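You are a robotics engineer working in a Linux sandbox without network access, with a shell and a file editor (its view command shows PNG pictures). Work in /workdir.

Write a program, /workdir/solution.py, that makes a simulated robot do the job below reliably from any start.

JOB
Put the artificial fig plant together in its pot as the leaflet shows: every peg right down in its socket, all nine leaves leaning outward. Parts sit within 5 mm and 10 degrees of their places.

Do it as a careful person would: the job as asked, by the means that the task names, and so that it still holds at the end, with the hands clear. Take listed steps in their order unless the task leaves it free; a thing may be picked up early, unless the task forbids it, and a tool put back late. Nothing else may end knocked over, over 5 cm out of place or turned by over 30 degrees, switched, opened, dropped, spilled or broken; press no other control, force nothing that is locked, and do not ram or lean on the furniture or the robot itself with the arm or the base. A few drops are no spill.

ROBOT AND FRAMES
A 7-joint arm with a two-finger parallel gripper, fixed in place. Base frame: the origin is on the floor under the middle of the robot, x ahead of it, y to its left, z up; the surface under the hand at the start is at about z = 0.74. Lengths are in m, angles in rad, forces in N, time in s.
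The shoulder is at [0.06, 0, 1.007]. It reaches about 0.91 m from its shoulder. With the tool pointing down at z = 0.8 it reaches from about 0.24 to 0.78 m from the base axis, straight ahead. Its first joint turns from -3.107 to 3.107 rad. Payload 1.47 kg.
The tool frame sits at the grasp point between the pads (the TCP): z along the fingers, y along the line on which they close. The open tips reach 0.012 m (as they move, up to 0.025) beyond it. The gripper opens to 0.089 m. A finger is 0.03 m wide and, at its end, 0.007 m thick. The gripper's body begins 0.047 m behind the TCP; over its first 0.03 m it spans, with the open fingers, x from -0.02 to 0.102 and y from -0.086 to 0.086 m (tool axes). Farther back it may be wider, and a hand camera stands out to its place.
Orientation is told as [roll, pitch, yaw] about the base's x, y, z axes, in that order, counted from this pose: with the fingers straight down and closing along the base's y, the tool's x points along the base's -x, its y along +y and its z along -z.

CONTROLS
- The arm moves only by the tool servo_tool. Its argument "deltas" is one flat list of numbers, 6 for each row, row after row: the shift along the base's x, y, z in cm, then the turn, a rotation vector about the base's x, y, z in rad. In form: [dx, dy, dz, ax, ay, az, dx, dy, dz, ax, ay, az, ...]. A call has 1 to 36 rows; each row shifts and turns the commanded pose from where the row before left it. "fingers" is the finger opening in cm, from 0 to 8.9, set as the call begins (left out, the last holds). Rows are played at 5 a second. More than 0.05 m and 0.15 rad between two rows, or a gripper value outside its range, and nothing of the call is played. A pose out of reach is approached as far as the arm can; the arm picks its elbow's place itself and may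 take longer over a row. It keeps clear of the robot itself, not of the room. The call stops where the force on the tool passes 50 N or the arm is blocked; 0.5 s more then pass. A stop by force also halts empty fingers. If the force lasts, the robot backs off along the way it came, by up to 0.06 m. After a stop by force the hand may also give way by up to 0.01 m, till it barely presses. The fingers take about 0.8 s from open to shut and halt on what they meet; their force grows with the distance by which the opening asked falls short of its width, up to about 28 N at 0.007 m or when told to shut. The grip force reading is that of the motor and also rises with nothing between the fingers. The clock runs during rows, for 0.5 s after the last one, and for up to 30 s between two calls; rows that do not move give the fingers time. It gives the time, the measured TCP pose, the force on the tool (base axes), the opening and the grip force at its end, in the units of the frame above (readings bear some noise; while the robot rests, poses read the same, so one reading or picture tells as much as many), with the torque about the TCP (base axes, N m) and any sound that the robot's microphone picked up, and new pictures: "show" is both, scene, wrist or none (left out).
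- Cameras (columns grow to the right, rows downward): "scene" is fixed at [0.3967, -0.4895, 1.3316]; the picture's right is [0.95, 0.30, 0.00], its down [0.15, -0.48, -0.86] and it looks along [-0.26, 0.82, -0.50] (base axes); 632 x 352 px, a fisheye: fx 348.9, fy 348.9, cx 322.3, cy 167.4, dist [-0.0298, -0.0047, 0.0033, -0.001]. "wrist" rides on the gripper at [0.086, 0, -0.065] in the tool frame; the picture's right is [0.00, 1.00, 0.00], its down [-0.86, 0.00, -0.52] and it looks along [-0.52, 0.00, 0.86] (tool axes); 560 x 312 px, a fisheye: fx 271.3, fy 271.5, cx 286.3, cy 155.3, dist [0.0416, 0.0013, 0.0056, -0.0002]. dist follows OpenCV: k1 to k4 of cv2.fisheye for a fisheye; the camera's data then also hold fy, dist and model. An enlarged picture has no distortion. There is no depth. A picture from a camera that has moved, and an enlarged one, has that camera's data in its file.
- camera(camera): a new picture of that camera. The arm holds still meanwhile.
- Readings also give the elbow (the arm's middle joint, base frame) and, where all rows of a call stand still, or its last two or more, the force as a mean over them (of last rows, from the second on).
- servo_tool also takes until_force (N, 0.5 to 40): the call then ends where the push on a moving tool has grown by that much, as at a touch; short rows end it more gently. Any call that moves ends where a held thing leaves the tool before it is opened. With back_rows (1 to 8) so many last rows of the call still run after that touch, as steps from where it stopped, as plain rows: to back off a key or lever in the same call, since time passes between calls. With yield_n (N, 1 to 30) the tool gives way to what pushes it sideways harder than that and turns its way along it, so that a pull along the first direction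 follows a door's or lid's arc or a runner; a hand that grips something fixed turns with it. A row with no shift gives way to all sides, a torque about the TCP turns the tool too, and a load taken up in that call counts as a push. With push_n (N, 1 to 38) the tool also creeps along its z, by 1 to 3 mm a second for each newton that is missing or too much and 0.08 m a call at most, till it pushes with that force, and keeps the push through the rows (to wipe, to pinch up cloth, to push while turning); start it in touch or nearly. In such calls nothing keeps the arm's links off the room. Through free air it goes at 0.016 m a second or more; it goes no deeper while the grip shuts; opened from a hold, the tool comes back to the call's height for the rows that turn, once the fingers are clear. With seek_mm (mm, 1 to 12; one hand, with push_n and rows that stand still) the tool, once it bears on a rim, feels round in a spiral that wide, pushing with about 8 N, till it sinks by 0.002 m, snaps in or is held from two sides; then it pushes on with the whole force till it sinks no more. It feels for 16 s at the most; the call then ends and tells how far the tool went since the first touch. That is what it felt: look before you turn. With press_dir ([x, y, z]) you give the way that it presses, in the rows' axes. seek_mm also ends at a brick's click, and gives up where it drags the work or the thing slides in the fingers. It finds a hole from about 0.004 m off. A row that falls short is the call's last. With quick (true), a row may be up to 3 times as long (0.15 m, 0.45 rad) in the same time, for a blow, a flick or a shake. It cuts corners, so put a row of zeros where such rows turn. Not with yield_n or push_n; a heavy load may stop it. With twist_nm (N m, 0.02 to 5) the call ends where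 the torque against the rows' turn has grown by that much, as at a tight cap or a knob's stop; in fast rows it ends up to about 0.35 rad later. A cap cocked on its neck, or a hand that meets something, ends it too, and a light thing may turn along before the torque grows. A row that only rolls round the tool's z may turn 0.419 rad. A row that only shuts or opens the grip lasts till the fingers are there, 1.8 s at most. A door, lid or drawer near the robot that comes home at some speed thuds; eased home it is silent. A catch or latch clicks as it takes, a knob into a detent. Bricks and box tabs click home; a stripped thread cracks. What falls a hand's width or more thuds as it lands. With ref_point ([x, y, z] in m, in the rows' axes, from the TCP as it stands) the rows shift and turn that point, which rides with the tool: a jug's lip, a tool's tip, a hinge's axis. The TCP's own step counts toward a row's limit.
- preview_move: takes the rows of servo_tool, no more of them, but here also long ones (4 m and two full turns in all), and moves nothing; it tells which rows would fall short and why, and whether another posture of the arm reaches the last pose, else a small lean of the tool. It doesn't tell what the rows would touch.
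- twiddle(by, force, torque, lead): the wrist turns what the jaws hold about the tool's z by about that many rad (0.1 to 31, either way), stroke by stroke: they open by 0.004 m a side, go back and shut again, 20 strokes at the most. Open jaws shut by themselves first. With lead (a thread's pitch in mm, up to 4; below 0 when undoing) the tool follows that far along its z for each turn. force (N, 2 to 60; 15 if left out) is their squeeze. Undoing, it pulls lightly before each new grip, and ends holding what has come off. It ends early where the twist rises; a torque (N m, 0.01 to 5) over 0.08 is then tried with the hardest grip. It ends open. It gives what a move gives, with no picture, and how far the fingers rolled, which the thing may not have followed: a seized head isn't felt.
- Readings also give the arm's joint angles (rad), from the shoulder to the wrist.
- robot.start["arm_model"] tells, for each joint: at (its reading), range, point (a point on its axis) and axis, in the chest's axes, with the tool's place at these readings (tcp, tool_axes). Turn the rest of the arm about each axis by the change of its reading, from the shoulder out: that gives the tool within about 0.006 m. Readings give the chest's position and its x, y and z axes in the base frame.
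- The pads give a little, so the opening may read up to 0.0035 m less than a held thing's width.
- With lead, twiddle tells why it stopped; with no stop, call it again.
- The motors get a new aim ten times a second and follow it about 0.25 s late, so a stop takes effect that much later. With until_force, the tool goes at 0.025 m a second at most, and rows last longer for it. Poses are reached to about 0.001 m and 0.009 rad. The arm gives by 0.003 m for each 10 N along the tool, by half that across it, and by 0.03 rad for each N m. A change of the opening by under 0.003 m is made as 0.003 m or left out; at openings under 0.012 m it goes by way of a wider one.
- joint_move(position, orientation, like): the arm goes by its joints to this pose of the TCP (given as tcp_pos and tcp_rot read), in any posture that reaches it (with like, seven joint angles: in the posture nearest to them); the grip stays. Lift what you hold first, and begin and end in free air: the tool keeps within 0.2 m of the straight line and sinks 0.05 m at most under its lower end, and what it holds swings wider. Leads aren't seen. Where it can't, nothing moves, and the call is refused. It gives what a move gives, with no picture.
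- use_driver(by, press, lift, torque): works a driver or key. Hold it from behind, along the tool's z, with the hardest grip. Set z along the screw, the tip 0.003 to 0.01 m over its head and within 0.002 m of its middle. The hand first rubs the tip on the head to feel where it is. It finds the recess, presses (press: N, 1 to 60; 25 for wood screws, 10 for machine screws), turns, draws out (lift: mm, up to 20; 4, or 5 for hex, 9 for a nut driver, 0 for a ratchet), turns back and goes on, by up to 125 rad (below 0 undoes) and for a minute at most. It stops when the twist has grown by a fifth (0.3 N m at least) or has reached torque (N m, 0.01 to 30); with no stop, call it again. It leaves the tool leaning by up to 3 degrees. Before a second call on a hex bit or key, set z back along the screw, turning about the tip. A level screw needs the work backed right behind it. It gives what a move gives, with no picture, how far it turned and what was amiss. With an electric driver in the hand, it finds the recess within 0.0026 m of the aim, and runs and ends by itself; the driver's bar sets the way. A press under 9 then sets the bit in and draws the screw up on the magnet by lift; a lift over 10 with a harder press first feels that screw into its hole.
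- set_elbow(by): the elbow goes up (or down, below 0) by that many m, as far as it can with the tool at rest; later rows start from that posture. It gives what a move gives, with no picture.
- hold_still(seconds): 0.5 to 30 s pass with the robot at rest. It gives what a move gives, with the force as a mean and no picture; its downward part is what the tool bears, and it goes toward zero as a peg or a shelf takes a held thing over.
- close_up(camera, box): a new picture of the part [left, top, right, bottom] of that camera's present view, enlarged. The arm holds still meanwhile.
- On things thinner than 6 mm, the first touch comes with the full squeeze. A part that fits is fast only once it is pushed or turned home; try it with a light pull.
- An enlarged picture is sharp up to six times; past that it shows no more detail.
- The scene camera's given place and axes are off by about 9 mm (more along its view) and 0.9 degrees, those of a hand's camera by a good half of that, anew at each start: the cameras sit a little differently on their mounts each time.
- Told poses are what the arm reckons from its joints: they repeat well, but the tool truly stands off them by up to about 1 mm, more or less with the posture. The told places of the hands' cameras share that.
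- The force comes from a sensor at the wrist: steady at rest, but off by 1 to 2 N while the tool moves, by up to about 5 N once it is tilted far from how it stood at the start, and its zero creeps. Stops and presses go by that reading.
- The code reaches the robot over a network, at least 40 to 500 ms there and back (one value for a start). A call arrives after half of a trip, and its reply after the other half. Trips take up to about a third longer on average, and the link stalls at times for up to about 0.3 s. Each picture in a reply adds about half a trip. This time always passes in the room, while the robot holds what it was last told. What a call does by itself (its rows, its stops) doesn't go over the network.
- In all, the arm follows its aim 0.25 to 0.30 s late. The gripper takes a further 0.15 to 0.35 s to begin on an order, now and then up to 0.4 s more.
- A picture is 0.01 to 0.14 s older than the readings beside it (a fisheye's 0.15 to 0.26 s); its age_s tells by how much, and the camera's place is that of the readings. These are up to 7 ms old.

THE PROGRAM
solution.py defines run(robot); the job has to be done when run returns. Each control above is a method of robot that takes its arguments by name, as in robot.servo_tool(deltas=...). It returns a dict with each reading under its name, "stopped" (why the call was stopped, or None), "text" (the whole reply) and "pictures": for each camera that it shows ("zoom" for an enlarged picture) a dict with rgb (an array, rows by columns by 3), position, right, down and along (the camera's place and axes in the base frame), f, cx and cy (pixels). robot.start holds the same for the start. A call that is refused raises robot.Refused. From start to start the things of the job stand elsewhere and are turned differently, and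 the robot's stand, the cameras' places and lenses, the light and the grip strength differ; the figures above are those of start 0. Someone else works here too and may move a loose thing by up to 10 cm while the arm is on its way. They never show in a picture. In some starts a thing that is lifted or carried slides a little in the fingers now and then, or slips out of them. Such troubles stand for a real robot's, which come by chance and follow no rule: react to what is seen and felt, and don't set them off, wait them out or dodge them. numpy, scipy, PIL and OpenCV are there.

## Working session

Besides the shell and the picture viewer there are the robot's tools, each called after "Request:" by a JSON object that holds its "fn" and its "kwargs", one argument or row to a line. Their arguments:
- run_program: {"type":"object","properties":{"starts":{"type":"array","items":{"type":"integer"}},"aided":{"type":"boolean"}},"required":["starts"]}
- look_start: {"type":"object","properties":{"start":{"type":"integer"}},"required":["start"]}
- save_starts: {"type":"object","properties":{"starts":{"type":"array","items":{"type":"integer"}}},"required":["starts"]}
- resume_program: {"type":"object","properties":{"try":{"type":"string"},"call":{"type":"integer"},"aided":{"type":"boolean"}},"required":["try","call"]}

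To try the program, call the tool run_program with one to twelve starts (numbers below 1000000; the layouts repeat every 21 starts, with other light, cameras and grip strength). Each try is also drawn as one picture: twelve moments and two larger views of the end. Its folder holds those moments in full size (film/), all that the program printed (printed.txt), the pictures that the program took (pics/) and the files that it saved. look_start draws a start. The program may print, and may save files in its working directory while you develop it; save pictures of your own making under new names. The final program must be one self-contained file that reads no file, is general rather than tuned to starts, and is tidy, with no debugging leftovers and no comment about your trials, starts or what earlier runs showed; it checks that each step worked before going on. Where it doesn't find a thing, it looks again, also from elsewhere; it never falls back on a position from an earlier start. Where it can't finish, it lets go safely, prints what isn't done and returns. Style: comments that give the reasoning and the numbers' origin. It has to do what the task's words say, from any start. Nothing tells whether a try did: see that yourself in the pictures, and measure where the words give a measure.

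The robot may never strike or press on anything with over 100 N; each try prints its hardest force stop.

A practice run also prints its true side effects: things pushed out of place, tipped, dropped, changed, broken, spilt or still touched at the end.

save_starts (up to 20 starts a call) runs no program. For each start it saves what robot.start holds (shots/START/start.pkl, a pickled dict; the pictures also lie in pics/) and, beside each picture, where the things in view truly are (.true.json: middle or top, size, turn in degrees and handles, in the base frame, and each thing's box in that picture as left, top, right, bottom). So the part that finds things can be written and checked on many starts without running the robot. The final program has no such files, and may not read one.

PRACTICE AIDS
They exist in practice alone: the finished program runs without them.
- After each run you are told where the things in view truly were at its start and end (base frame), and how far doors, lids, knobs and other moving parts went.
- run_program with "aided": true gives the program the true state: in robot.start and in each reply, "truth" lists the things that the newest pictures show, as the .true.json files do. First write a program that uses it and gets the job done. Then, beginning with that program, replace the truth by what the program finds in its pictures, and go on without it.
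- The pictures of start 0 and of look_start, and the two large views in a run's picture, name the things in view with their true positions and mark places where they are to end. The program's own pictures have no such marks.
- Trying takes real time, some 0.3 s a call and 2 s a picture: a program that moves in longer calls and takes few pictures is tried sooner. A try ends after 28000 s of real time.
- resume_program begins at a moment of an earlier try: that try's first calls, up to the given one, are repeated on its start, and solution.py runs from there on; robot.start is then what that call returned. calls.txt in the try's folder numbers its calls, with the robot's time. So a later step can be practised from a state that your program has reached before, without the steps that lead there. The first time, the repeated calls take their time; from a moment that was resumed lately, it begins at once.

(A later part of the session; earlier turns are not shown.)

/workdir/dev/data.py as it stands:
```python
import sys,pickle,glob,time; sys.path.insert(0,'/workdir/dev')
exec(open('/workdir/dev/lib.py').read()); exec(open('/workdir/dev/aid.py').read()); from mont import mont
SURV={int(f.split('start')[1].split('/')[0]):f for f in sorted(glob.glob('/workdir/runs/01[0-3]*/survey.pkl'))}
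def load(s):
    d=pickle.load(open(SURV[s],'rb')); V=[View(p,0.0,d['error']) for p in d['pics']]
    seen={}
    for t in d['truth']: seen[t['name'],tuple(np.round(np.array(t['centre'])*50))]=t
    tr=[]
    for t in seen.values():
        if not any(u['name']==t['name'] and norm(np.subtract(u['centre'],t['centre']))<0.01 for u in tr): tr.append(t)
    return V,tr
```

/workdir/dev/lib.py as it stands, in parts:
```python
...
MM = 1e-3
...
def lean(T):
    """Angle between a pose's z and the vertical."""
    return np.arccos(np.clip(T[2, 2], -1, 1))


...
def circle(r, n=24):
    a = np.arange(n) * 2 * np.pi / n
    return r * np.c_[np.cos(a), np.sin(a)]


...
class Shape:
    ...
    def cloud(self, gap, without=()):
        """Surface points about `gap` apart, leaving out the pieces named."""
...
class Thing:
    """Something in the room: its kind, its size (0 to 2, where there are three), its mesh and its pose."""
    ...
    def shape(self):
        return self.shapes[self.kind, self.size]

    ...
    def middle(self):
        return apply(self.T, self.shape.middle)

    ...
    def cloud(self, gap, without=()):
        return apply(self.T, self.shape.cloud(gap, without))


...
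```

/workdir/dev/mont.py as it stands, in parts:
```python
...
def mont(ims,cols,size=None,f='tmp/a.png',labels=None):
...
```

```bash
cd /workdir && cat src/e_find.py && echo ------- && cat tmp/g2.py && echo ------- && cat tmp/e3.py && echo ------ && cat dev/aid.py dev/build.py
```

```text
# ---------------------------------------------------------------- finding things
# Each picture is sorted into colour classes, and the pictures are cast back into a grid over the table. A thing
# shows there as a patch of its own shape; its mesh is slid over the grid, and the best places are then checked
# against the edges in the pictures.

COLOUR = dict(leaf='green', bud='green', trunk='brown', gravel='black', pot='pale', holder='wood', leaflet='pale')
LYING = (41, 52, 62)  # degrees by which the three leaves lean when they rest on peg and blade; from their meshes


def bluish(rgb):
    """The table top is the only blue thing of any size."""
    r, g, b = np.moveaxis(rgb.astype(float), -1, 0)
    return (b > 1.08 * r) & (g < 1.05 * b) & (b > 40)


def classes(view, white):
    """How well each pixel fits each class, from 0 to 1. Colours count relative to the table's (`white`), which
    takes out the camera's cast; the bounds lie half way between the values measured on the things."""
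    r, g, b = np.moveaxis(np.log((cv2.GaussianBlur(view.rgb.astype(np.float32), (0, 0), 0.8) + 2) / white), -1, 0)
    warm, green, bright = r - b, g - (r + b) / 2, np.float32((r + g + b) / 3)
    spot = cv2.morphologyEx(bright, cv2.MORPH_BLACKHAT, cv2.getStructuringElement(cv2.MORPH_ELLIPSE, (15, 15)))

    def over(value, bound, soft):
        return np.clip((value - bound) / (2 * soft) + 0.5, 0, 1)

    leafy, woody = over(green, 0.2, 0.08), over(warm, 0.55, 0.1)
    grey = over(warm, 0.17, 0.07) * (1 - woody) * (1 - leafy)
    return dict(green=leafy, table=1 - over(warm, 0.17, 0.07), wood=woody * (1 - leafy),
                brown=over(warm, 0.45, 0.1) * (1 - leafy) * over(-bright, 0.5, 0.35),
                black=grey * over(-bright, 0.75, 0.15), pale=grey * over(bright, -0.65, 0.15),
                hole=cv2.dilate(over(spot, 0.6, 0.25), np.ones((3, 3))) * (1 - leafy))


class Grid:
    """For each cell over a stretch of table and each class, the share of the views that see that class there.
    The pixels of the fingers and of things already known do not count."""

    def __init__(self, views, white, names, known, low, high, cell, table):
        self.low, self.cell, self.table = np.asarray(low, float), cell, table
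        self.count = nx, ny, nz = np.ceil((high - self.low) / cell).astype(int)
        ground = self.low[:2] + cell * np.stack(np.meshgrid(np.arange(nx), np.arange(ny)), -1)
        sums = np.zeros((nz, ny, nx, len(names) + 1), np.float32)
        for view in views:
            eye, found = view.T[:3, 3], classes(view, white)
            image = np.stack([found[name] for name in names] + [np.ones(view.rgb.shape[:2])], -1).astype(np.float32)
            image[view.handed() | view.covered(known)] = 0
            u = view.project(np.dstack([ground, np.full((ny, nx), table)])).astype(np.float32)
            near = (1 / (((ground - eye[:2]) ** 2).sum(2) + (eye[2] - table) ** 2)).astype(np.float32)
            flat = cv2.remap(image, u[..., 0], u[..., 1], cv2.INTER_LINEAR) * near[..., None] ** 1.5
            cx, cy = (eye[:2] - self.low[:2]) / cell
            for k, z in enumerate(self.low[2] + cell * np.arange(nz)):
                s = (eye[2] - z) / (eye[2] - table)  # a higher layer is the table's picture shrunk towards the eye
                if s > 0.15:
                    sums[k] += cv2.warpAffine(flat, np.array([[s, 0, cx - s * cx], [0, s, cy - s * cy]]), (nx, ny))
        # A view from 0.4 m weighs 16. The 6 keeps what only one view shows from counting in full.
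        self.share = {name: sums[..., k] / (sums[..., -1] + 6) for k, name in enumerate(names)}

    def places(self, cells):
        """The x and y of cells given as rows and columns."""
        return self.low[:2] + self.cell * np.asarray(cells)[:, ::-1]

    def score(self, poses, name, points, weights):
        X = (points @ poses[:, :3, :3].transpose(0, 2, 1) + poses[:, None, :3, 3] - self.low) / self.cell
        return ndimage.map_coordinates(self.share[name], X.T[::-1], order=1).T @ weights


def attitudes(thing):
    """The ways in which a thing may rest: its tilt, and heights (mm) of its lowest point above the table."""
    if thing.kind == 'leaf':  # in a holder; on peg and blade, maybe across a rail; on its back
        tilts = [LYING[thing.size] + d for d in (-14, 0, 14)] + [-140, -122]
        return [(turn(y=4 * DEG), [RAIL - LEAF_PEG])] + [
            (turn(x=roll * DEG) @ turn(y=tilt * DEG), [0, 12, RAIL]) for tilt in tilts for roll in (-22, 0, 22)]
    if thing.kind == 'trunk':  # on its peg; on two cups with peg or top; on its top
        between_cups = turn(z=-(CUP_BEARING[thing.size] + 60) * DEG)
        return [(turn(y=tilt * DEG) @ between_cups, [0, 6, RAIL]) for tilt in (0, 65, 85, 128, 180)]
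    if thing.kind == 'bud':
        return [(np.eye(4), [0, RAIL - BUD_PEG]), (turn(y=88 * DEG), [0, 8, RAIL])]
    return [(np.eye(4), [0, 8, RAIL] if thing.kind == 'gravel' else [0])]


def stencil(thing, tilt, gap, count):
    """A class, with points (in the thing's axes) that should show it and points `gap` beside them that should
    not. The first weigh 1 in all and the others -1."""
    name, dense = COLOUR[thing.kind], apply(tilt, thing.shape.cloud(gap / 2))
    if thing.kind == 'leaflet':  # it hides what is behind it, so only its footprint stands out
        dense = dense * (1, 1, 0)
    if thing.kind == 'trunk' and lean(tilt) < 0.1:  # a trunk hardly shows against a holder, but its sockets do
        name, gap, dense = 'hole', 1.3 * gap, apply(tilt, np.array([S[:3, 3] for S in cups(thing.size) + top(thing.size)[:1]]))
    random = np.random.default_rng(0)
    inside = dense[random.permutation(len(dense))[:count]]
    beside = (dense[:, None] + np.c_[circle(gap, 6), np.zeros(6)]).reshape(-1, 3)
    squeeze = (1, 1, 0.4)  # the views are from above, so they tell heights less well
    beside = thinned(beside[cKDTree(dense * squeeze).query(beside * squeeze)[0] > 0.7 * gap], gap / 2)
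    beside = beside[random.permutation(len(beside))[:count]]
    return (name, apply(inv(tilt), np.r_[inside, beside]),
            np.r_[np.full(len(inside), 1 / len(inside)), np.full(len(beside), -1 / len(beside))])


def guesses(grid, thing):
    """Poses at which a thing's shape shows in a grid, as things with a score."""
    gap, (nx, ny, _) = 1.8 * grid.cell, grid.count
    whole = dict(pot=1, gravel=1).get(thing.kind, 360)
    turns = np.arange(0, whole, 15 if thing.kind in ('leaf', 'bud') else 7.5) * DEG
    found = []
    for tilt, heights in attitudes(thing):
        name, points, weights = stencil(thing, tilt, gap, 70)
        share, stride = grid.share[name], 1 if name == 'hole' else 2
        cells = np.argwhere(ndimage.maximum_filter(share.max(0), 3)[::stride, ::stride] > 0.4) * stride
        centred = tilt @ pose(p=-points[weights > 0].mean(0))
        floor = grid.table - apply(centred, thing.shape.corners)[:, 2].min()
        tries = [shift(z=floor + height * MM) @ turn(z=a) @ centred for height in heights for a in turns]
        steps = [np.round((apply(T, points) - UP * grid.low[2]) / grid.cell).astype(int) @ (1, nx, nx * ny) for T in tries]
        scores = np.array([share.take((cells @ (nx, 1))[:, None] + step, mode='clip') @ weights for step in steps])
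        for k, i in zip(*np.unravel_index(np.argsort(-scores, axis=None)[:400], scores.shape)):
            if scores[k, i] > 0.12:
                found.append((scores[k, i], shift(*grid.places(cells[i:i + 1])[0]) @ tries[k], tilt))
    kept, middles = [], np.zeros((0, 3))
    for score, T, tilt in sorted(found, key=lambda f: -f[0]):  # the best four unlike ones in each neighbourhood
        guess = thing.at(T)
        near = np.flatnonzero(norm(middles - guess.middle) < 5 * gap)
        if len(kept) < 48 and len(near) < 4 and not any(alike(guess, kept[k], 2.5 * gap) for k in near):
            guess.tilt = tilt
            kept, middles = kept + [guess], np.r_[middles, [guess.middle]]
    random = np.random.default_rng(0)
    for guess in kept:  # each is shaken into place by ever smaller random steps
        marks = stencil(thing, guess.tilt, gap, 160)
        free = np.array([1, 1, 1, 1, 1, 1] if lean(guess.tilt) > 0.1 else [1, 1, 0.3, 0, 0, 1])
        for size in np.geomspace(1, 0.15, 14):
            steps = random.normal(size=(24, 6)) * free * size * grid.cell
            steps[0] = 0
            poses = np.tile(guess.T, (len(steps), 1, 1))
            R = Rotation.from_rotvec(steps[:, 3:] * 1.5 / thing.shape.radius).as_matrix()
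            poses[:, :3, :3] = R @ guess.T[:3, :3]
            poses[:, :3, 3] = guess.middle + steps[:, :3] + R @ (guess.T[:3, 3] - guess.middle)
            scores = grid.score(poses, *marks)
            guess.T, guess.score = poses[scores.argmax()], scores.max()
    return kept


def alike(a, b, within):
    """Whether two things are of one kind and lie in nearly the same way, allowing for their symmetry."""
    if a.name != b.name or norm(a.middle - b.middle) > within:
        return False
    order = dict(trunk=3, pot=24, gravel=24, bud=24).get(a.kind, 1)
    R = a.T[:3, :3].T @ b.T[:3, :3]
    spin = wrap(order * np.arctan2(R[1, 0] - R[0, 1], R[0, 0] + R[1, 1])) / order
    return np.hypot(np.arccos(np.clip(R[2, 2], -1, 1)), spin) * a.shape.radius < within


def shared(a, b, within):
    """The share of a's surface that lies near b's."""
    if norm(a.middle - b.middle) > a.shape.radius + b.shape.radius:
        return 0.0
    return (cKDTree(b.cloud(7 * MM)).query(a.cloud(7 * MM))[0] < within).mean()


def in_sight(thing, view, mask):
    """The share of a thing that a view shows outside a mask."""
    X = thing.cloud(max(7 * MM, thing.shape.radius / 10))
    u = view.project(X)
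    u = u[view.shows(u)].astype(int)
    return (~mask[u[:, 1], u[:, 0]]).sum() / len(X)


def best_views(thing, views, count):
    """The views that show most of a thing, and largest."""
    worth = np.array([in_sight(thing, view, view.handed()) / norm(thing.middle - view.T[:3, 3]) for view in views])
    return [views[k] for k in np.argsort(-worth)[:count] if worth[k] > 0.3 * worth.max()]


def settle(thing, views, others, reach, **how):
    """Fits a loose thing that may be about `reach` from where it is thought to be."""
    d = reach / 2 / MM
    a = min(d * MM / thing.shape.radius * 1.5 / DEG, 8)
    level = thing.kind not in ('leaf', 'trunk', 'bud', 'gravel')
    tip = 0.2 if level else min(a, 2) if lean(thing.T) < 0.1 else a
    return fit(thing, views, others, [d, d, min(d, 2) if level else d, tip, tip, a], reach, **how)


def recognise(grid, views, wanted, known, enough):
    """Finds as many as it can of the wanted things (kinds and sizes, one entry for each), best first."""
    wanted, found = list(wanted), []
    pool = [g for kind, size in dict.fromkeys(wanted) for g in guesses(grid, Thing(kind, size))]
    pool = [g for g in sorted(pool, key=lambda g: -g.score) if g.score > 0.15]
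    for _ in range(len(wanted) + 6):
        pool = [g for g in pool if (g.kind, g.size) in wanted]
        if not pool:
            break
        rivals = pool[:1]
        for g in pool[1:]:
            if len(rivals) < 5 and g.score > 0.6 * pool[0].score and shared(g, pool[0], 3 * grid.cell) > 0.4:
                if not any(alike(g, r, 2 * grid.cell) for r in rivals):
                    rivals.append(g)
        pool = [g for g in pool if not any(alike(g, r, 2 * grid.cell) for r in rivals)]
        for g in rivals:
            chosen = best_views(g, views, 4)
            g.agreement = settle(g, chosen, known + found, 2 * grid.cell, starts=16, count=200) if chosen else 0
            # An outline may also fit by slipping onto a thing found before, or onto a smaller copy in front of it.
            twins = [t for t in known + found if COLOUR[t.kind] == COLOUR[g.kind] and t.kind != 'leaflet'
                     and norm(t.middle - g.middle) < 0.15]
            if twins and sum(in_sight(g, v, v.covered(twins)) - 0.3 * in_sight(g, v, v.handed()) for v in chosen) < 0:
                g.agreement = 0
        best = max(rivals, key=lambda g: g.agreement + 0.3 * g.score)
        LOG(best.name, best.middle.round(3), [(g.name[:8], round(g.score, 2), round(g.agreement, 2)) for g in rivals])
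        if best.agreement > enough:
            wanted.remove((best.kind, best.size))
            found.append(best)
            pool = [g for g in pool if shared(g, best, 3 * grid.cell) < 0.5]
    return found
-------
exec(open('dev/data.py').read())
VERB=len(sys.argv)>2
def LOG(*a):
    if VERB: print('   ',*a)
def scan(V):
    P=np.concatenate([v.rgb[::4,::4].reshape(-1,3) for v in V]); white=np.median(P[bluish(P)],0).astype(np.float32)+2
    t0=time.time(); g=Grid(V,white,['table','wood','pale'],[],(-0.5,-1.1,0.74),(1.25,1.25,1.02),0.01,0.74)
    lab,n=ndimage.label(ndimage.binary_opening(g.share['table'][0]>0.4,iterations=2)); xy=g.places(np.argwhere(lab==np.bincount(lab.ravel())[1:].argmax()+1))
    hull=cv2.convexHull((xy/MM).astype(np.float32))
    m=np.zeros(lab.shape,np.uint8); cv2.fillConvexPoly(m,((hull[:,0]*MM-g.low[:2])/g.cell).round().astype(np.int32),1); m=ndimage.binary_dilation(m,iterations=4)
    for k in g.share: g.share[k]*=m
    t1=time.time(); th=recognise(g,V,[('pot',None)],[],0.45); th+=recognise(g,V,[('holder',None)]*2,th,0.4)
    h=Hand.__new__(Hand); h.error=e0=inv(V[0].told)@V[0].T; st=pickle.load(open(SURV[s],'rb'))['start']; v0=View(st['pictures']['wrist'],st['width'],h.error)
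    a=h.calibrate([v0,V[4]],[(t,best_views(t,V,6)) for t in th],6*MM); LOG(' cal %.2f'%a,six(inv(e0)@h.error),[round(t.T[2,3]/MM-740,1) for t in th])
    for v in V: v.T=v.told@h.error; v.cover=None
    for t in th: t.agreement=settle(t,best_views(t,V,4),th,2*MM,starts=4)
    th+=recognise(g,V,[('leaflet',None)],th,0.7)
    t2=t3=t4=time.time(); W=[('leaf',k) for k in range(3)]*3+[('bud',None)]+[('trunk',k) for k in range(3)]+[('gravel',None)]
    for enough in (0.75,0.62,0.55):
        if not W: break
        LOG('round',enough,W)
        f=Grid(V,white,['green','brown','black','hole'],[t for t in th if t.kind!='holder'],np.r_[xy.min(0)-0.06,0.724],np.r_[xy.max(0)+0.06,0.87],0.004,0.74)
        for kinds in (('leaf','bud'),('gravel',),('trunk',)):
            new=recognise(f,V,[w for w in W if w[0] in kinds],th,enough-0.12*(kinds==('trunk',))); th+=new
            for t in new: W.remove((t.kind,t.size))
    LOG('times',np.diff([t0,t1,t2,t3,t4,time.time()]).round(1)); return th,g,f,hull,h.error
for s in eval(sys.argv[1]):
    T0=time.time(); V,tr=load(s); th,g,f,hull,err=scan(V); out=[]; dz=[]; ag=[]
    for t in tr:
        c=[x for x in th if all(w in t['name'].split() for w in x.name.split())]
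        if not c: out.append('MISSING '+t['name']+str(t['centre'])); continue
        x=min(c,key=lambda x:norm(x.middle-t['centre'])); e=norm(x.middle-t['centre'])/MM if x.kind!='trunk' or t['tilt']>5 else norm(x.T[:3,3]-from_truth(t).T[:3,3])/MM; tl=lean(x.T)/DEG-t['tilt']
        dz.append(x.middle[2]-t['centre'][2]); ag.append(x.agreement)
        if e>(5 if x.kind!='trunk' or t['tilt']<5 else 14) or abs(tl)>6 or x.agreement<0.66 : out.append('%s %.0f/%.0f/%.2f'%(x.name,e,tl,x.agreement))
    print(s,'%.0fs'%(time.time()-T0),len(th),'dz %.1f ag %.2f'%(np.median(dz)/MM,np.median(ag)),'; '.join(out),flush=True)
    pickle.dump(([(x.kind,x.size,x.T) for x in th],hull,err),open('tmp/found%d.pkl'%s,'wb'))
    if VERB:
        ims=[(255*np.stack([a.share[k].max(0) if k!='table' else a.share[k][0] for k in ks],-1).clip(0,1)).astype(np.uint8)[::-1] for a,ks in ((g,('wood','pale','table')),(f,('brown','green','black')))]
        mont(ims,2,700)
-------
def run(robot):
    h=Hand(robot); h.calibrate([View(robot.start['pictures']['wrist'],robot.start['width'],np.eye(4))])
    log=[]; out=[]; truth={}; start=bearing(h.T[:3,3]); a=start
    def at(a,r,z,side): return viewpoint(np.array([0.06+r*np.cos(a),r*np.sin(a),z]),0,a+side*np.pi/2,12*DEG)
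    T=at(a,0.38,1.09,1); h.grip(0); print('repose',h.repose(T,h.joints.solve(T)))
    R=Router(h.joints,Room([],0.74),0.0)
    for leg,(r,z,side,way) in enumerate(((0.38,1.09,1,-1),(0.57,1.13,-1,1),(0.38,1.09,1,-1))):
        seen=leg==0
        while abs(a-start)<2.4:
            T=at(a,r,z,side); p=R.route(h.T,h.q,T)
            if p is None: print('no route',np.degrees(a),r)
            elif not h.follow(p,rest=2): print('short',h.reply['text'])
            rep=robot.camera(camera='wrist'); P=rep['pictures']['wrist']; out.append(P)
            for t in rep.get('truth') or []: truth[t['name'],tuple(t['centre'])]=t
            c=P['rgb'].astype(float); share=((c[...,2]>1.08*c[...,0])&(c[...,1]<1.05*c[...,2])).mean(); log.append('%d:%d:%.2f'%(leg,np.degrees(a),share))
            if leg==2 and a<start+0.45 or leg<2 and seen and share<0.25: break
            seen|=share>0.3; a+=way*17*DEG
    print(*log)
    pickle.dump(dict(pics=out,truth=list(truth.values()),error=h.error,start={k:v for k,v in robot.start.items()}),open('survey.pkl','wb'))
    r=robot.preview_move(deltas=[0,0,-10,0,0,0, 60,0,0,0,0,0]); open('preview.txt','w').write(repr({k:v for k,v in r.items() if k not in('truth','pictures')}))
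------
# ---- development helpers
import pickle, time, os
def overlay(view,traces,z=1,flip=True):
    im=cv2.resize((255*(view.rgb/255.)**0.75).astype(np.uint8),None,fx=z,fy=z,interpolation=cv2.INTER_CUBIC)
    for t in traces:
        if t.view is view:
            for u,h in zip(t.u,t.hits()):
                x,y=np.round((u+0.5)*z-0.5).astype(int); im[y:y+2,x:x+2]=(255,255,0) if h else (255,0,0)
    return np.ascontiguousarray(im[::-1,::-1] if flip else im)
NSHOT=[0]
def shot(name,view,things=()):
    NSHOT[0]+=1
    cv2.imwrite('v%03d_%s.jpg'%(NSHOT[0],name.replace(' ','_')),overlay(view,[t for th in things for t in getattr(th,'traces',[])])[...,::-1])
def six(T): return np.round(np.r_[T[:3,3]/MM,rotvec(T[:3,:3])/DEG],2).tolist()
def from_truth(t):
    n=t['name']; c=np.array(t['centre']); R=turn(z=t['yaw']*DEG)
    if 'leaflet' in n: return Thing('leaflet',None,shift(c[0],c[1],0.74)@R@turn(z=np.pi/2))
    if 'holder' in n: return Thing('holder',None,shift(c[0],c[1],0.74)@R@turn(z=np.pi/2))
    if 'pot' in n: return Thing('pot',None,shift(c[0],c[1],0.74)@R@turn(z=60*DEG))
    if 'gravel' in n: return Thing('gravel',None,shift(c[0],c[1],c[2]-0.008))
    if 'bud' in n: return Thing('bud',None,shift(c[0],c[1],c[2]-0.0185))
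    if 'trunk' in n:
        th=Thing('trunk',LENGTHS.index(n.split()[0])); m=apply(turn(z=60*DEG),th.shape.corners); m=(m.min(0)+m.max(0))/2
        th.T=shift(*c)@R@shift(*-m)@turn(z=60*DEG); return th
    if 'leaf' in n:
        th=Thing('leaf',SIZES.index(n.split()[0])); th.T=shift(*c)@R@turn(y=t['tilt']*DEG)@shift(*-th.shape.middle); return th
import sys,glob
src=''.join(open(f).read() for f in sorted(glob.glob('/workdir/src/*.py')))
open('/workdir/dev/lib.py','w').write(src)
if len(sys.argv)>1:
    open('/workdir/solution.py','w').write(src+''.join('\n\n'+open(f).read() for f in sys.argv[1:] if f!='final'))
```

```bash
cd /workdir && cat tmp/e1.py && echo ------- && cat tmp/s2.py && echo ---- && cat dev/vm.py dev/data.py && ls runs
```

```text
def grasp(zc,psi,beta,u,d,w):
    return shift(z=zc*MM)@turn(z=psi*DEG)@turn(y=-beta*DEG)@pose(DOWN)@shift(-u*MM,0,d*MM-tip_reach(w*MM))
class X:
  def __init__(s,robot):
    s.r=robot; s.h=Hand(robot); s.h.calibrate([View(robot.start['pictures']['wrist'],robot.start['width'],np.eye(4))])
    s.things=[t for t in map(from_truth,robot.start['truth']) if t]
  def get(s,kind,size=None,xy=None):
    c=[t for t in s.things if t.kind==kind and t.size==size]
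    return c[0] if xy is None else min(c,key=lambda t:norm(t.middle[:2]-xy))
  def travel(s,T,z,**kw):
    h=s.h; qb=h.joints.solve(T); qa=h.q; A=h.T
    if qb is None: raise Setback('ik')
    path=[]
    for f in np.linspace(0,1,9):
        P=between(A,T,f); P[:3,:3]=h.joints.forward(qa+(qb-qa)*f)[0][:3,:3] if 0<f<1 else P[:3,:3]; P[2,3]=max(z,P[2,3]); path.append(P)
    ok=h.follow(path+[T],rest=2,**kw)
    if not ok: print('travel short',h.reply['text'])
  def say(s,tag):
    r=s.h.reply; print(tag,'t',r['time'],'p',r['tcp_pos'],'F',r['wrist_force'],'M',r['moment'],'w',r['width'],'g',r['grip_force'],r['stopped'],{k:v for k,v in r.items() if k not in('text','truth','pictures','time','tcp_pos','tcp_rot','wrist_force','moment','width','grip_force','stopped','joint angles','elbow','chest position','chest axes') and not k.startswith('joints allow')})
  def calib(s):
    h=s.h; pot=s.get('pot'); c=apply(pot.T,UP*0.085); az=bearing(c); V=[]
    h.repose(h.T,h.joints.solve(h.T))
    for d,hd,sl,ab,w in [(0.30,110,25,0.0,0.06),(0.17,170,25,0.1,0.03),(0.17,250,30,0.1,0.015)]:
        s.travel(viewpoint(c,d,az+hd*DEG,sl*DEG,ab),0.95,opening=w); V.append(h.look(c,0.06))
    V.append(h.look(apply(h.T,UP*0.01),0.03))
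    print('pot',fit(pot,V,[],[3,3,2,.3,.3,3],6*MM),six(h.error)); print('cal',h.calibrate(V,pot),six(h.error),six(pot.T))
    for v in V: fit(pot.at(pot.T),[v],[],[1,1,1,.3,.3,1],MM)
  def pick(s,th,G,wopen,back=None):
    h=s.h; back=np.array([0,0,-1.]) if back is None else unit(np.array(back,float))
    s.travel(th.T@G@shift(*back*0.05),0.93,opening=wopen)
    for dist,sg,reach in((0.018,[2,2,2,2,2,2],5*MM),(0,[1,1,1,1,1,1],2*MM)):
        v=h.look(th.cloud(0.01),0.004); T0=th.T; a=fit(th,[v],s.things,sg,reach); print(' see',th.name,round(a,2),six(inv(T0)@th.T)); shot('see',v,[th])
        h.follow([th.T@G@shift(*back*dist)],step=0.012,rest=2)
    v=h.look(th.cloud(0.01),0.004); T0=th.T; a=fit(th,[v],s.things,[1]*6,1.5*MM); print(' at',round(a,2),six(inv(T0)@th.T),'tool err',six(inv(G)@inv(th.T)@h.T)); shot('at',v,[th])
    s.G=inv(th.T)@h.T; h.grip(0); s.say(' shut')
    up=th.T[:3,2] if lean(th.T)<0.2 else UP
    h.follow([shift(*up*0.025)@h.T],step=0.006); s.say(' lifted'); h.follow([shift(z=0.03)@h.T],rest=2)
    s.inhand(th,G)
  def inhand(s,th,G,v=None):
    h=s.h; v=v or h.look(apply(h.T@inv(s.G),th.shape.cloud(0.01)),0.004); th.T=h.T@inv(s.G)
    a=fit(th,[v],[],[1,1,1,2,2,2],3*MM,pivot=s.G@shift(z=0.018)); G1=inv(th.T)@h.T; print(' inhand',round(a,2),'change',six(inv(s.G)@G1),'vs plan',six(inv(G)@G1)); s.G=G1; shot('hand',v,[th])
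  def hover(s,th,G,base,seat,peg):
    h=s.h; s.travel(base.T@seat@shift(z=peg+0.03)@s.G,base.T[2,3]+0.17)
    for up in (0.012,0.004,0.0015):
        h.follow([base.T@seat@shift(z=peg+up)@s.G],step=0.008,rest=2); s.see(th,G,base,seat)
  def see(s,th,G,base,seat):
    h=s.h; v=h.look(np.r_[apply(h.T@inv(s.G),np.array([[0,0,-0.02],[0,0,0.05]])),apply(base.T@seat,np.array([[0,0,0.]])),apply(base.T,base.shape.cloud(0.01)[base.shape.cloud(0.01)[:,2]>seat[2,3]-0.02])],0.008)
    th.T=h.T@inv(s.G); T0=base.T; b=fit(base,[v],s.things,[1,1,1,.3,.3,1],2*MM); a=fit(th,[v],[base],[.5,.5,.5,1,1,1],1.5*MM,pivot=s.G@shift(z=0.018)); G1=inv(th.T)@h.T
    print(' base',round(b,2),six(inv(T0)@base.T),'held',round(a,2),six(inv(s.G)@G1),'\n   rel',six(inv(base.T@seat)@th.T)); s.G=G1; shot('hover',v,[th,base])
  def press(s,th,G,base,seat,n=12,dz=0.002,lim=35):
    h=s.h; T=base.T@seat@s.G; z0=(inv(base.T@seat)@h.T@inv(s.G))[2,3]
    for k in range(1,n+1):
        z=z0-k*dz; ok=h.follow([base.T@seat@shift(z=z)@s.G],rest=1); s.say('  z %.1f'%(z/MM))
        if h.force[2]>lim or not ok or z<-0.006: break
    s.see(th,G,base,seat)
  def free(s,th,G,base,seat,w):
    h=s.h; h.grip(w); s.say(' open'); h.follow([shift(z=0.03)@h.T],step=0.008,rest=2); s.say(' up')
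    v=h.look(np.r_[th.cloud(0.01),apply(base.T@seat,np.zeros((1,3)))],0.02); b=fit(base,[v],s.things,[1,1,1,.3,.3,1],2*MM); a=fit(th,[v],s.things,[1,1,2,1,1,1],3*MM)
    print(' placed',round(a,2),round(b,2),six(inv(base.T@seat)@th.T)); shot('placed',v,[th,base])
def best_turn(s,base,seats,G):
    def cost(S):
        q=s.h.joints.solve(base.T@S@G); return 9 if q is None else abs(q[6])
    return min(seats,key=cost)
def run(robot):
    s=X(robot); h=s.h; s.calib(); pot=s.get('pot')
    g=s.get('gravel'); G=grasp(11.5,np.degrees(bearing(g.T[:3,3]))+180,0,0,3.5,33); s.pick(g,G,0.05)
    seat=shift(z=POT_FLOOR*MM)@turn(z=-bearing(pot.T[:3,0])); s.hover(g,G,pot,seat,0.0171); s.press(g,G,pot,seat,7,0.003,8); s.free(g,G,pot,seat,0.045)
    t=s.get('trunk',0); G=grasp(58,np.degrees(bearing(t.T[:3,3])-bearing(t.T[:3,0]))+180,0,0,6.5,19); s.pick(t,G,0.036)
    seat=best_turn(s,pot,[shift(z=POT_BOSS*MM)@turn(z=k*120*DEG) for k in range(3)],G); s.hover(t,G,pot,seat,0.0194); s.press(t,G,pot,seat,16); s.free(t,G,pot,seat,0.03)
    l=s.get('leaf',0,(0.527,0.243)); G=grasp(9,0,12,-5.5,5.5,11); s.pick(l,G,0.024,(0.3,0,-1))
    seat=best_turn(s,t,[turn(z=(60+k*120)*DEG)@shift(0.035,0,0.0485) for k in range(3)],G); s.hover(l,G,t,seat,0.0149); s.press(l,G,t,seat,16,0.0015); s.free(l,G,t,seat,0.02)
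    pickle.dump((h.error,[(t.kind,t.size,t.T) for t in s.things]),open('state.pkl','wb'))
-------
import sys,time; sys.path.insert(0,'dev')
exec(open('dev/lib.py').read())
def grasp(zc,psi,beta,u,d,w):
    return shift(z=zc*MM)@turn(z=psi*DEG)@turn(y=-beta*DEG)@pose(DOWN)@shift(-u*MM,0,d*MM-tip_reach(w*MM))
def overlap(G,w,z0,z1):
    z=np.arange(z0,z1,0.25)+0.125; X=apply(inv(G),z[:,None]*UP*MM)/MM; t=tip_reach(w*MM)/MM
    a=np.abs(X[:,0])-11.9; c=X[:,2]-(t-4.15)
    return 0.25*(np.hypot(np.maximum(a,0),np.maximum(c,0))<2.8).sum()
for k in range(3):
    L=Thing('leaf',k,np.eye(4)); own=L.shape.cloud(0.8*MM,(0,)); own=own[own[:,2]<0.06]
    S=turn(z=CUP_BEARING[k]*DEG)@shift(CUP_RADIUS[k]*MM,0,(TRUNK_HEIGHT[k]-16)*MM)
    tr=Thing('trunk',k,inv(S)).cloud(0.8*MM); tr=tr[(tr[:,2]>-0.012)&(norm(tr)<0.05)]
    tilt=(41,52,61)[k]; R=turn(y=tilt*DEG); T=shift(z=-apply(R,L.shape.corners)[:,2].min())@R
    print('size',k,'collar mid height',apply(T,UP*0.007)[2]/MM,len(own),len(tr))
    t0=time.time(); n=0
    for ov in (5,7,9):
      row=[]
      for beta in (10,15,20,25,30,35,40,50):
        best=(-9,0,0,0,0,0)
        for u in np.arange(-11,5,1.):
          for d in np.arange(1,9,0.5):
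            G=grasp(9,0,beta,u,d,12.3)
            if not ov<=overlap(G,12.3,0,13.95)<ov+0.8: continue
            n+=1
            a=hand_gap(apply(inv(G),tr),0.0123,0.004)/MM; b=hand_gap(apply(inv(G),own),0.0123,0.004)/MM; c=hand_bottom(T@G,0.0123)/MM
            best=max(best,(min(a,b,c),u,d,a,b,c))
        row.append('b%d %4.1f u%d d%.1f (%.1f %.1f %.1f)'%(beta,*best))
      print(ov,' | '.join(row))
    print((time.time()-t0)/n)
----
import sys,glob,cv2; sys.path.insert(0,'/workdir/dev')
from mont import mont
fs=sorted(glob.glob(sys.argv[1]+'/v*.jpg')); idx=eval(sys.argv[2]) if len(sys.argv)>2 else range(len(fs))
if isinstance(idx,str): fs=[f for f in fs if idx in f]
else: fs=[fs[i] for i in idx if i<len(fs)]
mont([cv2.imread(f)[...,::-1] for f in fs],int(sys.argv[3]) if len(sys.argv)>3 else 4,int(sys.argv[4]) if len(sys.argv)>4 else 400,labels=[f.split('/')[-1][1:-4] for f in fs])
import sys,pickle,glob,time; sys.path.insert(0,'/workdir/dev')
exec(open('/workdir/dev/lib.py').read()); exec(open('/workdir/dev/aid.py').read()); from mont import mont
SURV={int(f.split('start')[1].split('/')[0]):f for f in sorted(glob.glob('/workdir/runs/01[0-3]*/survey.pkl'))}
def load(s):
    d=pickle.load(open(SURV[s],'rb')); V=[View(p,0.0,d['error']) for p in d['pics']]
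    seen={}
    for t in d['truth']: seen[t['name'],tuple(np.round(np.array(t['centre'])*50))]=t
    tr=[]
    for t in seen.values():
        if not any(u['name']==t['name'] and norm(np.subtract(u['centre'],t['centre']))<0.01 for u in tr): tr.append(t)
    return V,tr
002_start1
003_start0
004_start0
005_start0
006_start1
006_start12
006_start7
007_start0
008_start0
008_start12
009_start1
010_start21
010_start22
010_start23
010_start24
010_start25
010_start26
010_start27
010_start28
010_start29
010_start30
012_start24
013_start26
013_start31
013_start33
013_start34
013_start35
013_start36
013_start37
013_start38
013_start40
```

```bash
cd /workdir && ls runs/007_start0 runs/008_start0 runs/009_start1 shots | head -120; cat runs/008_start0/printed.txt | cut -c1-220 | tail -45
```

```text
runs/007_start0:
calls.txt
film
film.png
log.pkl
pics
printed.txt
solution.py

runs/008_start0:
calls.txt
film
film.png
log.pkl
pics
printed.txt
solution.py

runs/009_start1:
calls.txt
film
film.png
pics
printed.txt
solution.py
state.pkl
v001_see.jpg
v002_see.jpg
v003_at.jpg
v004_hand.jpg
v005_hover.jpg
v006_hover.jpg
v007_hover.jpg
v008_hover.jpg
v009_placed.jpg
v010_see.jpg
v011_see.jpg
v012_at.jpg
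v013_hand.jpg
v014_hover.jpg
v015_hover.jpg
v016_hover.jpg
v017_hover.jpg
v018_placed.jpg
v019_see.jpg
v020_see.jpg
v021_at.jpg
v022_hand.jpg
v023_hover.jpg
v024_hover.jpg
v025_hover.jpg
v026_hover.jpg
v027_placed.jpg

shots:
0
1
10
11
12
13
14
15
16
17
18
19
2
3
4
5
6
7
8
9
no ik [ 0.39036223 -0.61337353  0.93      ]
no ik [ 0.509      -0.54038768  0.93      ]
no ik [ 0.36749619 -0.58450556  0.97563988]
```

View /workdir/start0/pics/000_scene.png

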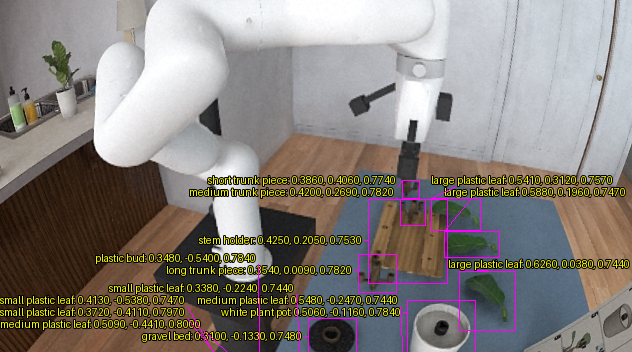

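```bash
cd /workdir && python dev/vm.py runs/009_start1 "[9,11,12,15,18,20,21,24]" 4 400 && cat > tmp/top.py <<'E'
import sys,pickle; sys.path.insert(0,'/workdir/dev')
exec(open('/workdir/dev/lib.py').read()); from mont import mont
COL=dict(leaf=(40,160,40),bud=(200,200,0),trunk=(120,60,10),gravel=(0,0,0),pot=(255,255,255),holder=(220,180,120),leaflet=(250,200,250))
def topview(things,hull,sc=330,extra=()):
    im=np.full((int(1.15*sc),int(2.0*sc),3),200,np.uint8)
    def px(X): return np.c_[(1.0-X[:,1])*sc,(1.0-X[:,0])*sc].round().astype(np.int32)
    cv2.fillConvexPoly(im,px(hull[:,0]*MM),(120,140,180))
    for t in sorted(things,key=lambda t:(t.kind!='holder',t.middle[2])):
        c=COL[t.kind]
        if t.kind=='leaf': c=((20,110,20),(40,170,40),(110,230,110))[t.size] if lean(t.T)<1.6 else (255,0,0)
        u=px(t.cloud(2.5*MM)); u=u[(u>=0).all(1)&(u[:,0]<im.shape[1])&(u[:,1]<im.shape[0])]; im[u[:,1],u[:,0]]=c
        if t.kind=='leaf': cv2.circle(im,tuple(map(int,px(t.T[None,:3,3])[0])),2,(255,0,255) if lean(t.T)<0.3 else (0,0,0),-1)
    cv2.circle(im,tuple(map(int,px(np.zeros((1,3)))[0])),5,(255,0,0),-1)
    for r in (0.4,0.6,0.8): cv2.circle(im,tuple(map(int,px(np.zeros((1,3)))[0])),int(r*sc),(90,90,90),1)
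    for X in extra: cv2.circle(im,tuple(map(int,px(np.array([X]))[0])),3,(255,128,0),-1)
    return im
def loadf(s):
    th,hull,err=pickle.load(open('/workdir/tmp/found%d.pkl'%s,'rb')); return [Thing(*t) for t in th],hull,err
if __name__=='__main__':
    S=eval(sys.argv[1]); mont([topview(*loadf(s)[:2]) for s in S],3,620,labels=[str(s) for s in S])
E
cp tmp/a.png tmp/b.png; cat dev/mont.py; python tmp/top.py "[21,22,23,24,25,26,27,28,29,30,31,33]"
```

```text
import pickle,numpy as np,cv2,sys
def mont(ims,cols,size=None,f='tmp/a.png',labels=None):
    out=[]
    for i,im in enumerate(ims):
        if size:
            s=size/max(im.shape[:2]); im=cv2.resize(im,None,fx=s,fy=s,interpolation=cv2.INTER_AREA if s<1 else cv2.INTER_CUBIC)
        im=np.ascontiguousarray(im).copy()
        cv2.putText(im,str(labels[i] if labels else i),(4,16),0,0.5,(255,255,0),1)
        out.append(im)
    H=max(i.shape[0] for i in out);W=max(i.shape[1] for i in out)
    rows=(len(out)+cols-1)//cols
    M=np.zeros((rows*H,cols*W,3),np.uint8)
    for k,im in enumerate(out): M[k//cols*H:k//cols*H+im.shape[0],k%cols*W:k%cols*W+im.shape[1]]=im
    cv2.imwrite(f,M[...,::-1])
def gam(im,g=0.7): return (255*(im/255.)**g).astype(np.uint8)
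if __name__=='__main__':
    L=pickle.load(open(sys.argv[1]+'/log.pkl','rb')); idx=eval(sys.argv[2]) if len(sys.argv)>2 else range(len(L))
    mont([gam(L[i]['pic']['rgb'][::-1,::-1] if L[i]['cam']=='wrist' else L[i]['pic']['rgb']) for i in idx],int(sys.argv[3]) if len(sys.argv)>3 else 4,int(sys.argv[4]) if len(sys.argv)>4 else 400,labels=[f"{i} {L[i]['name']}" for i in idx])
```

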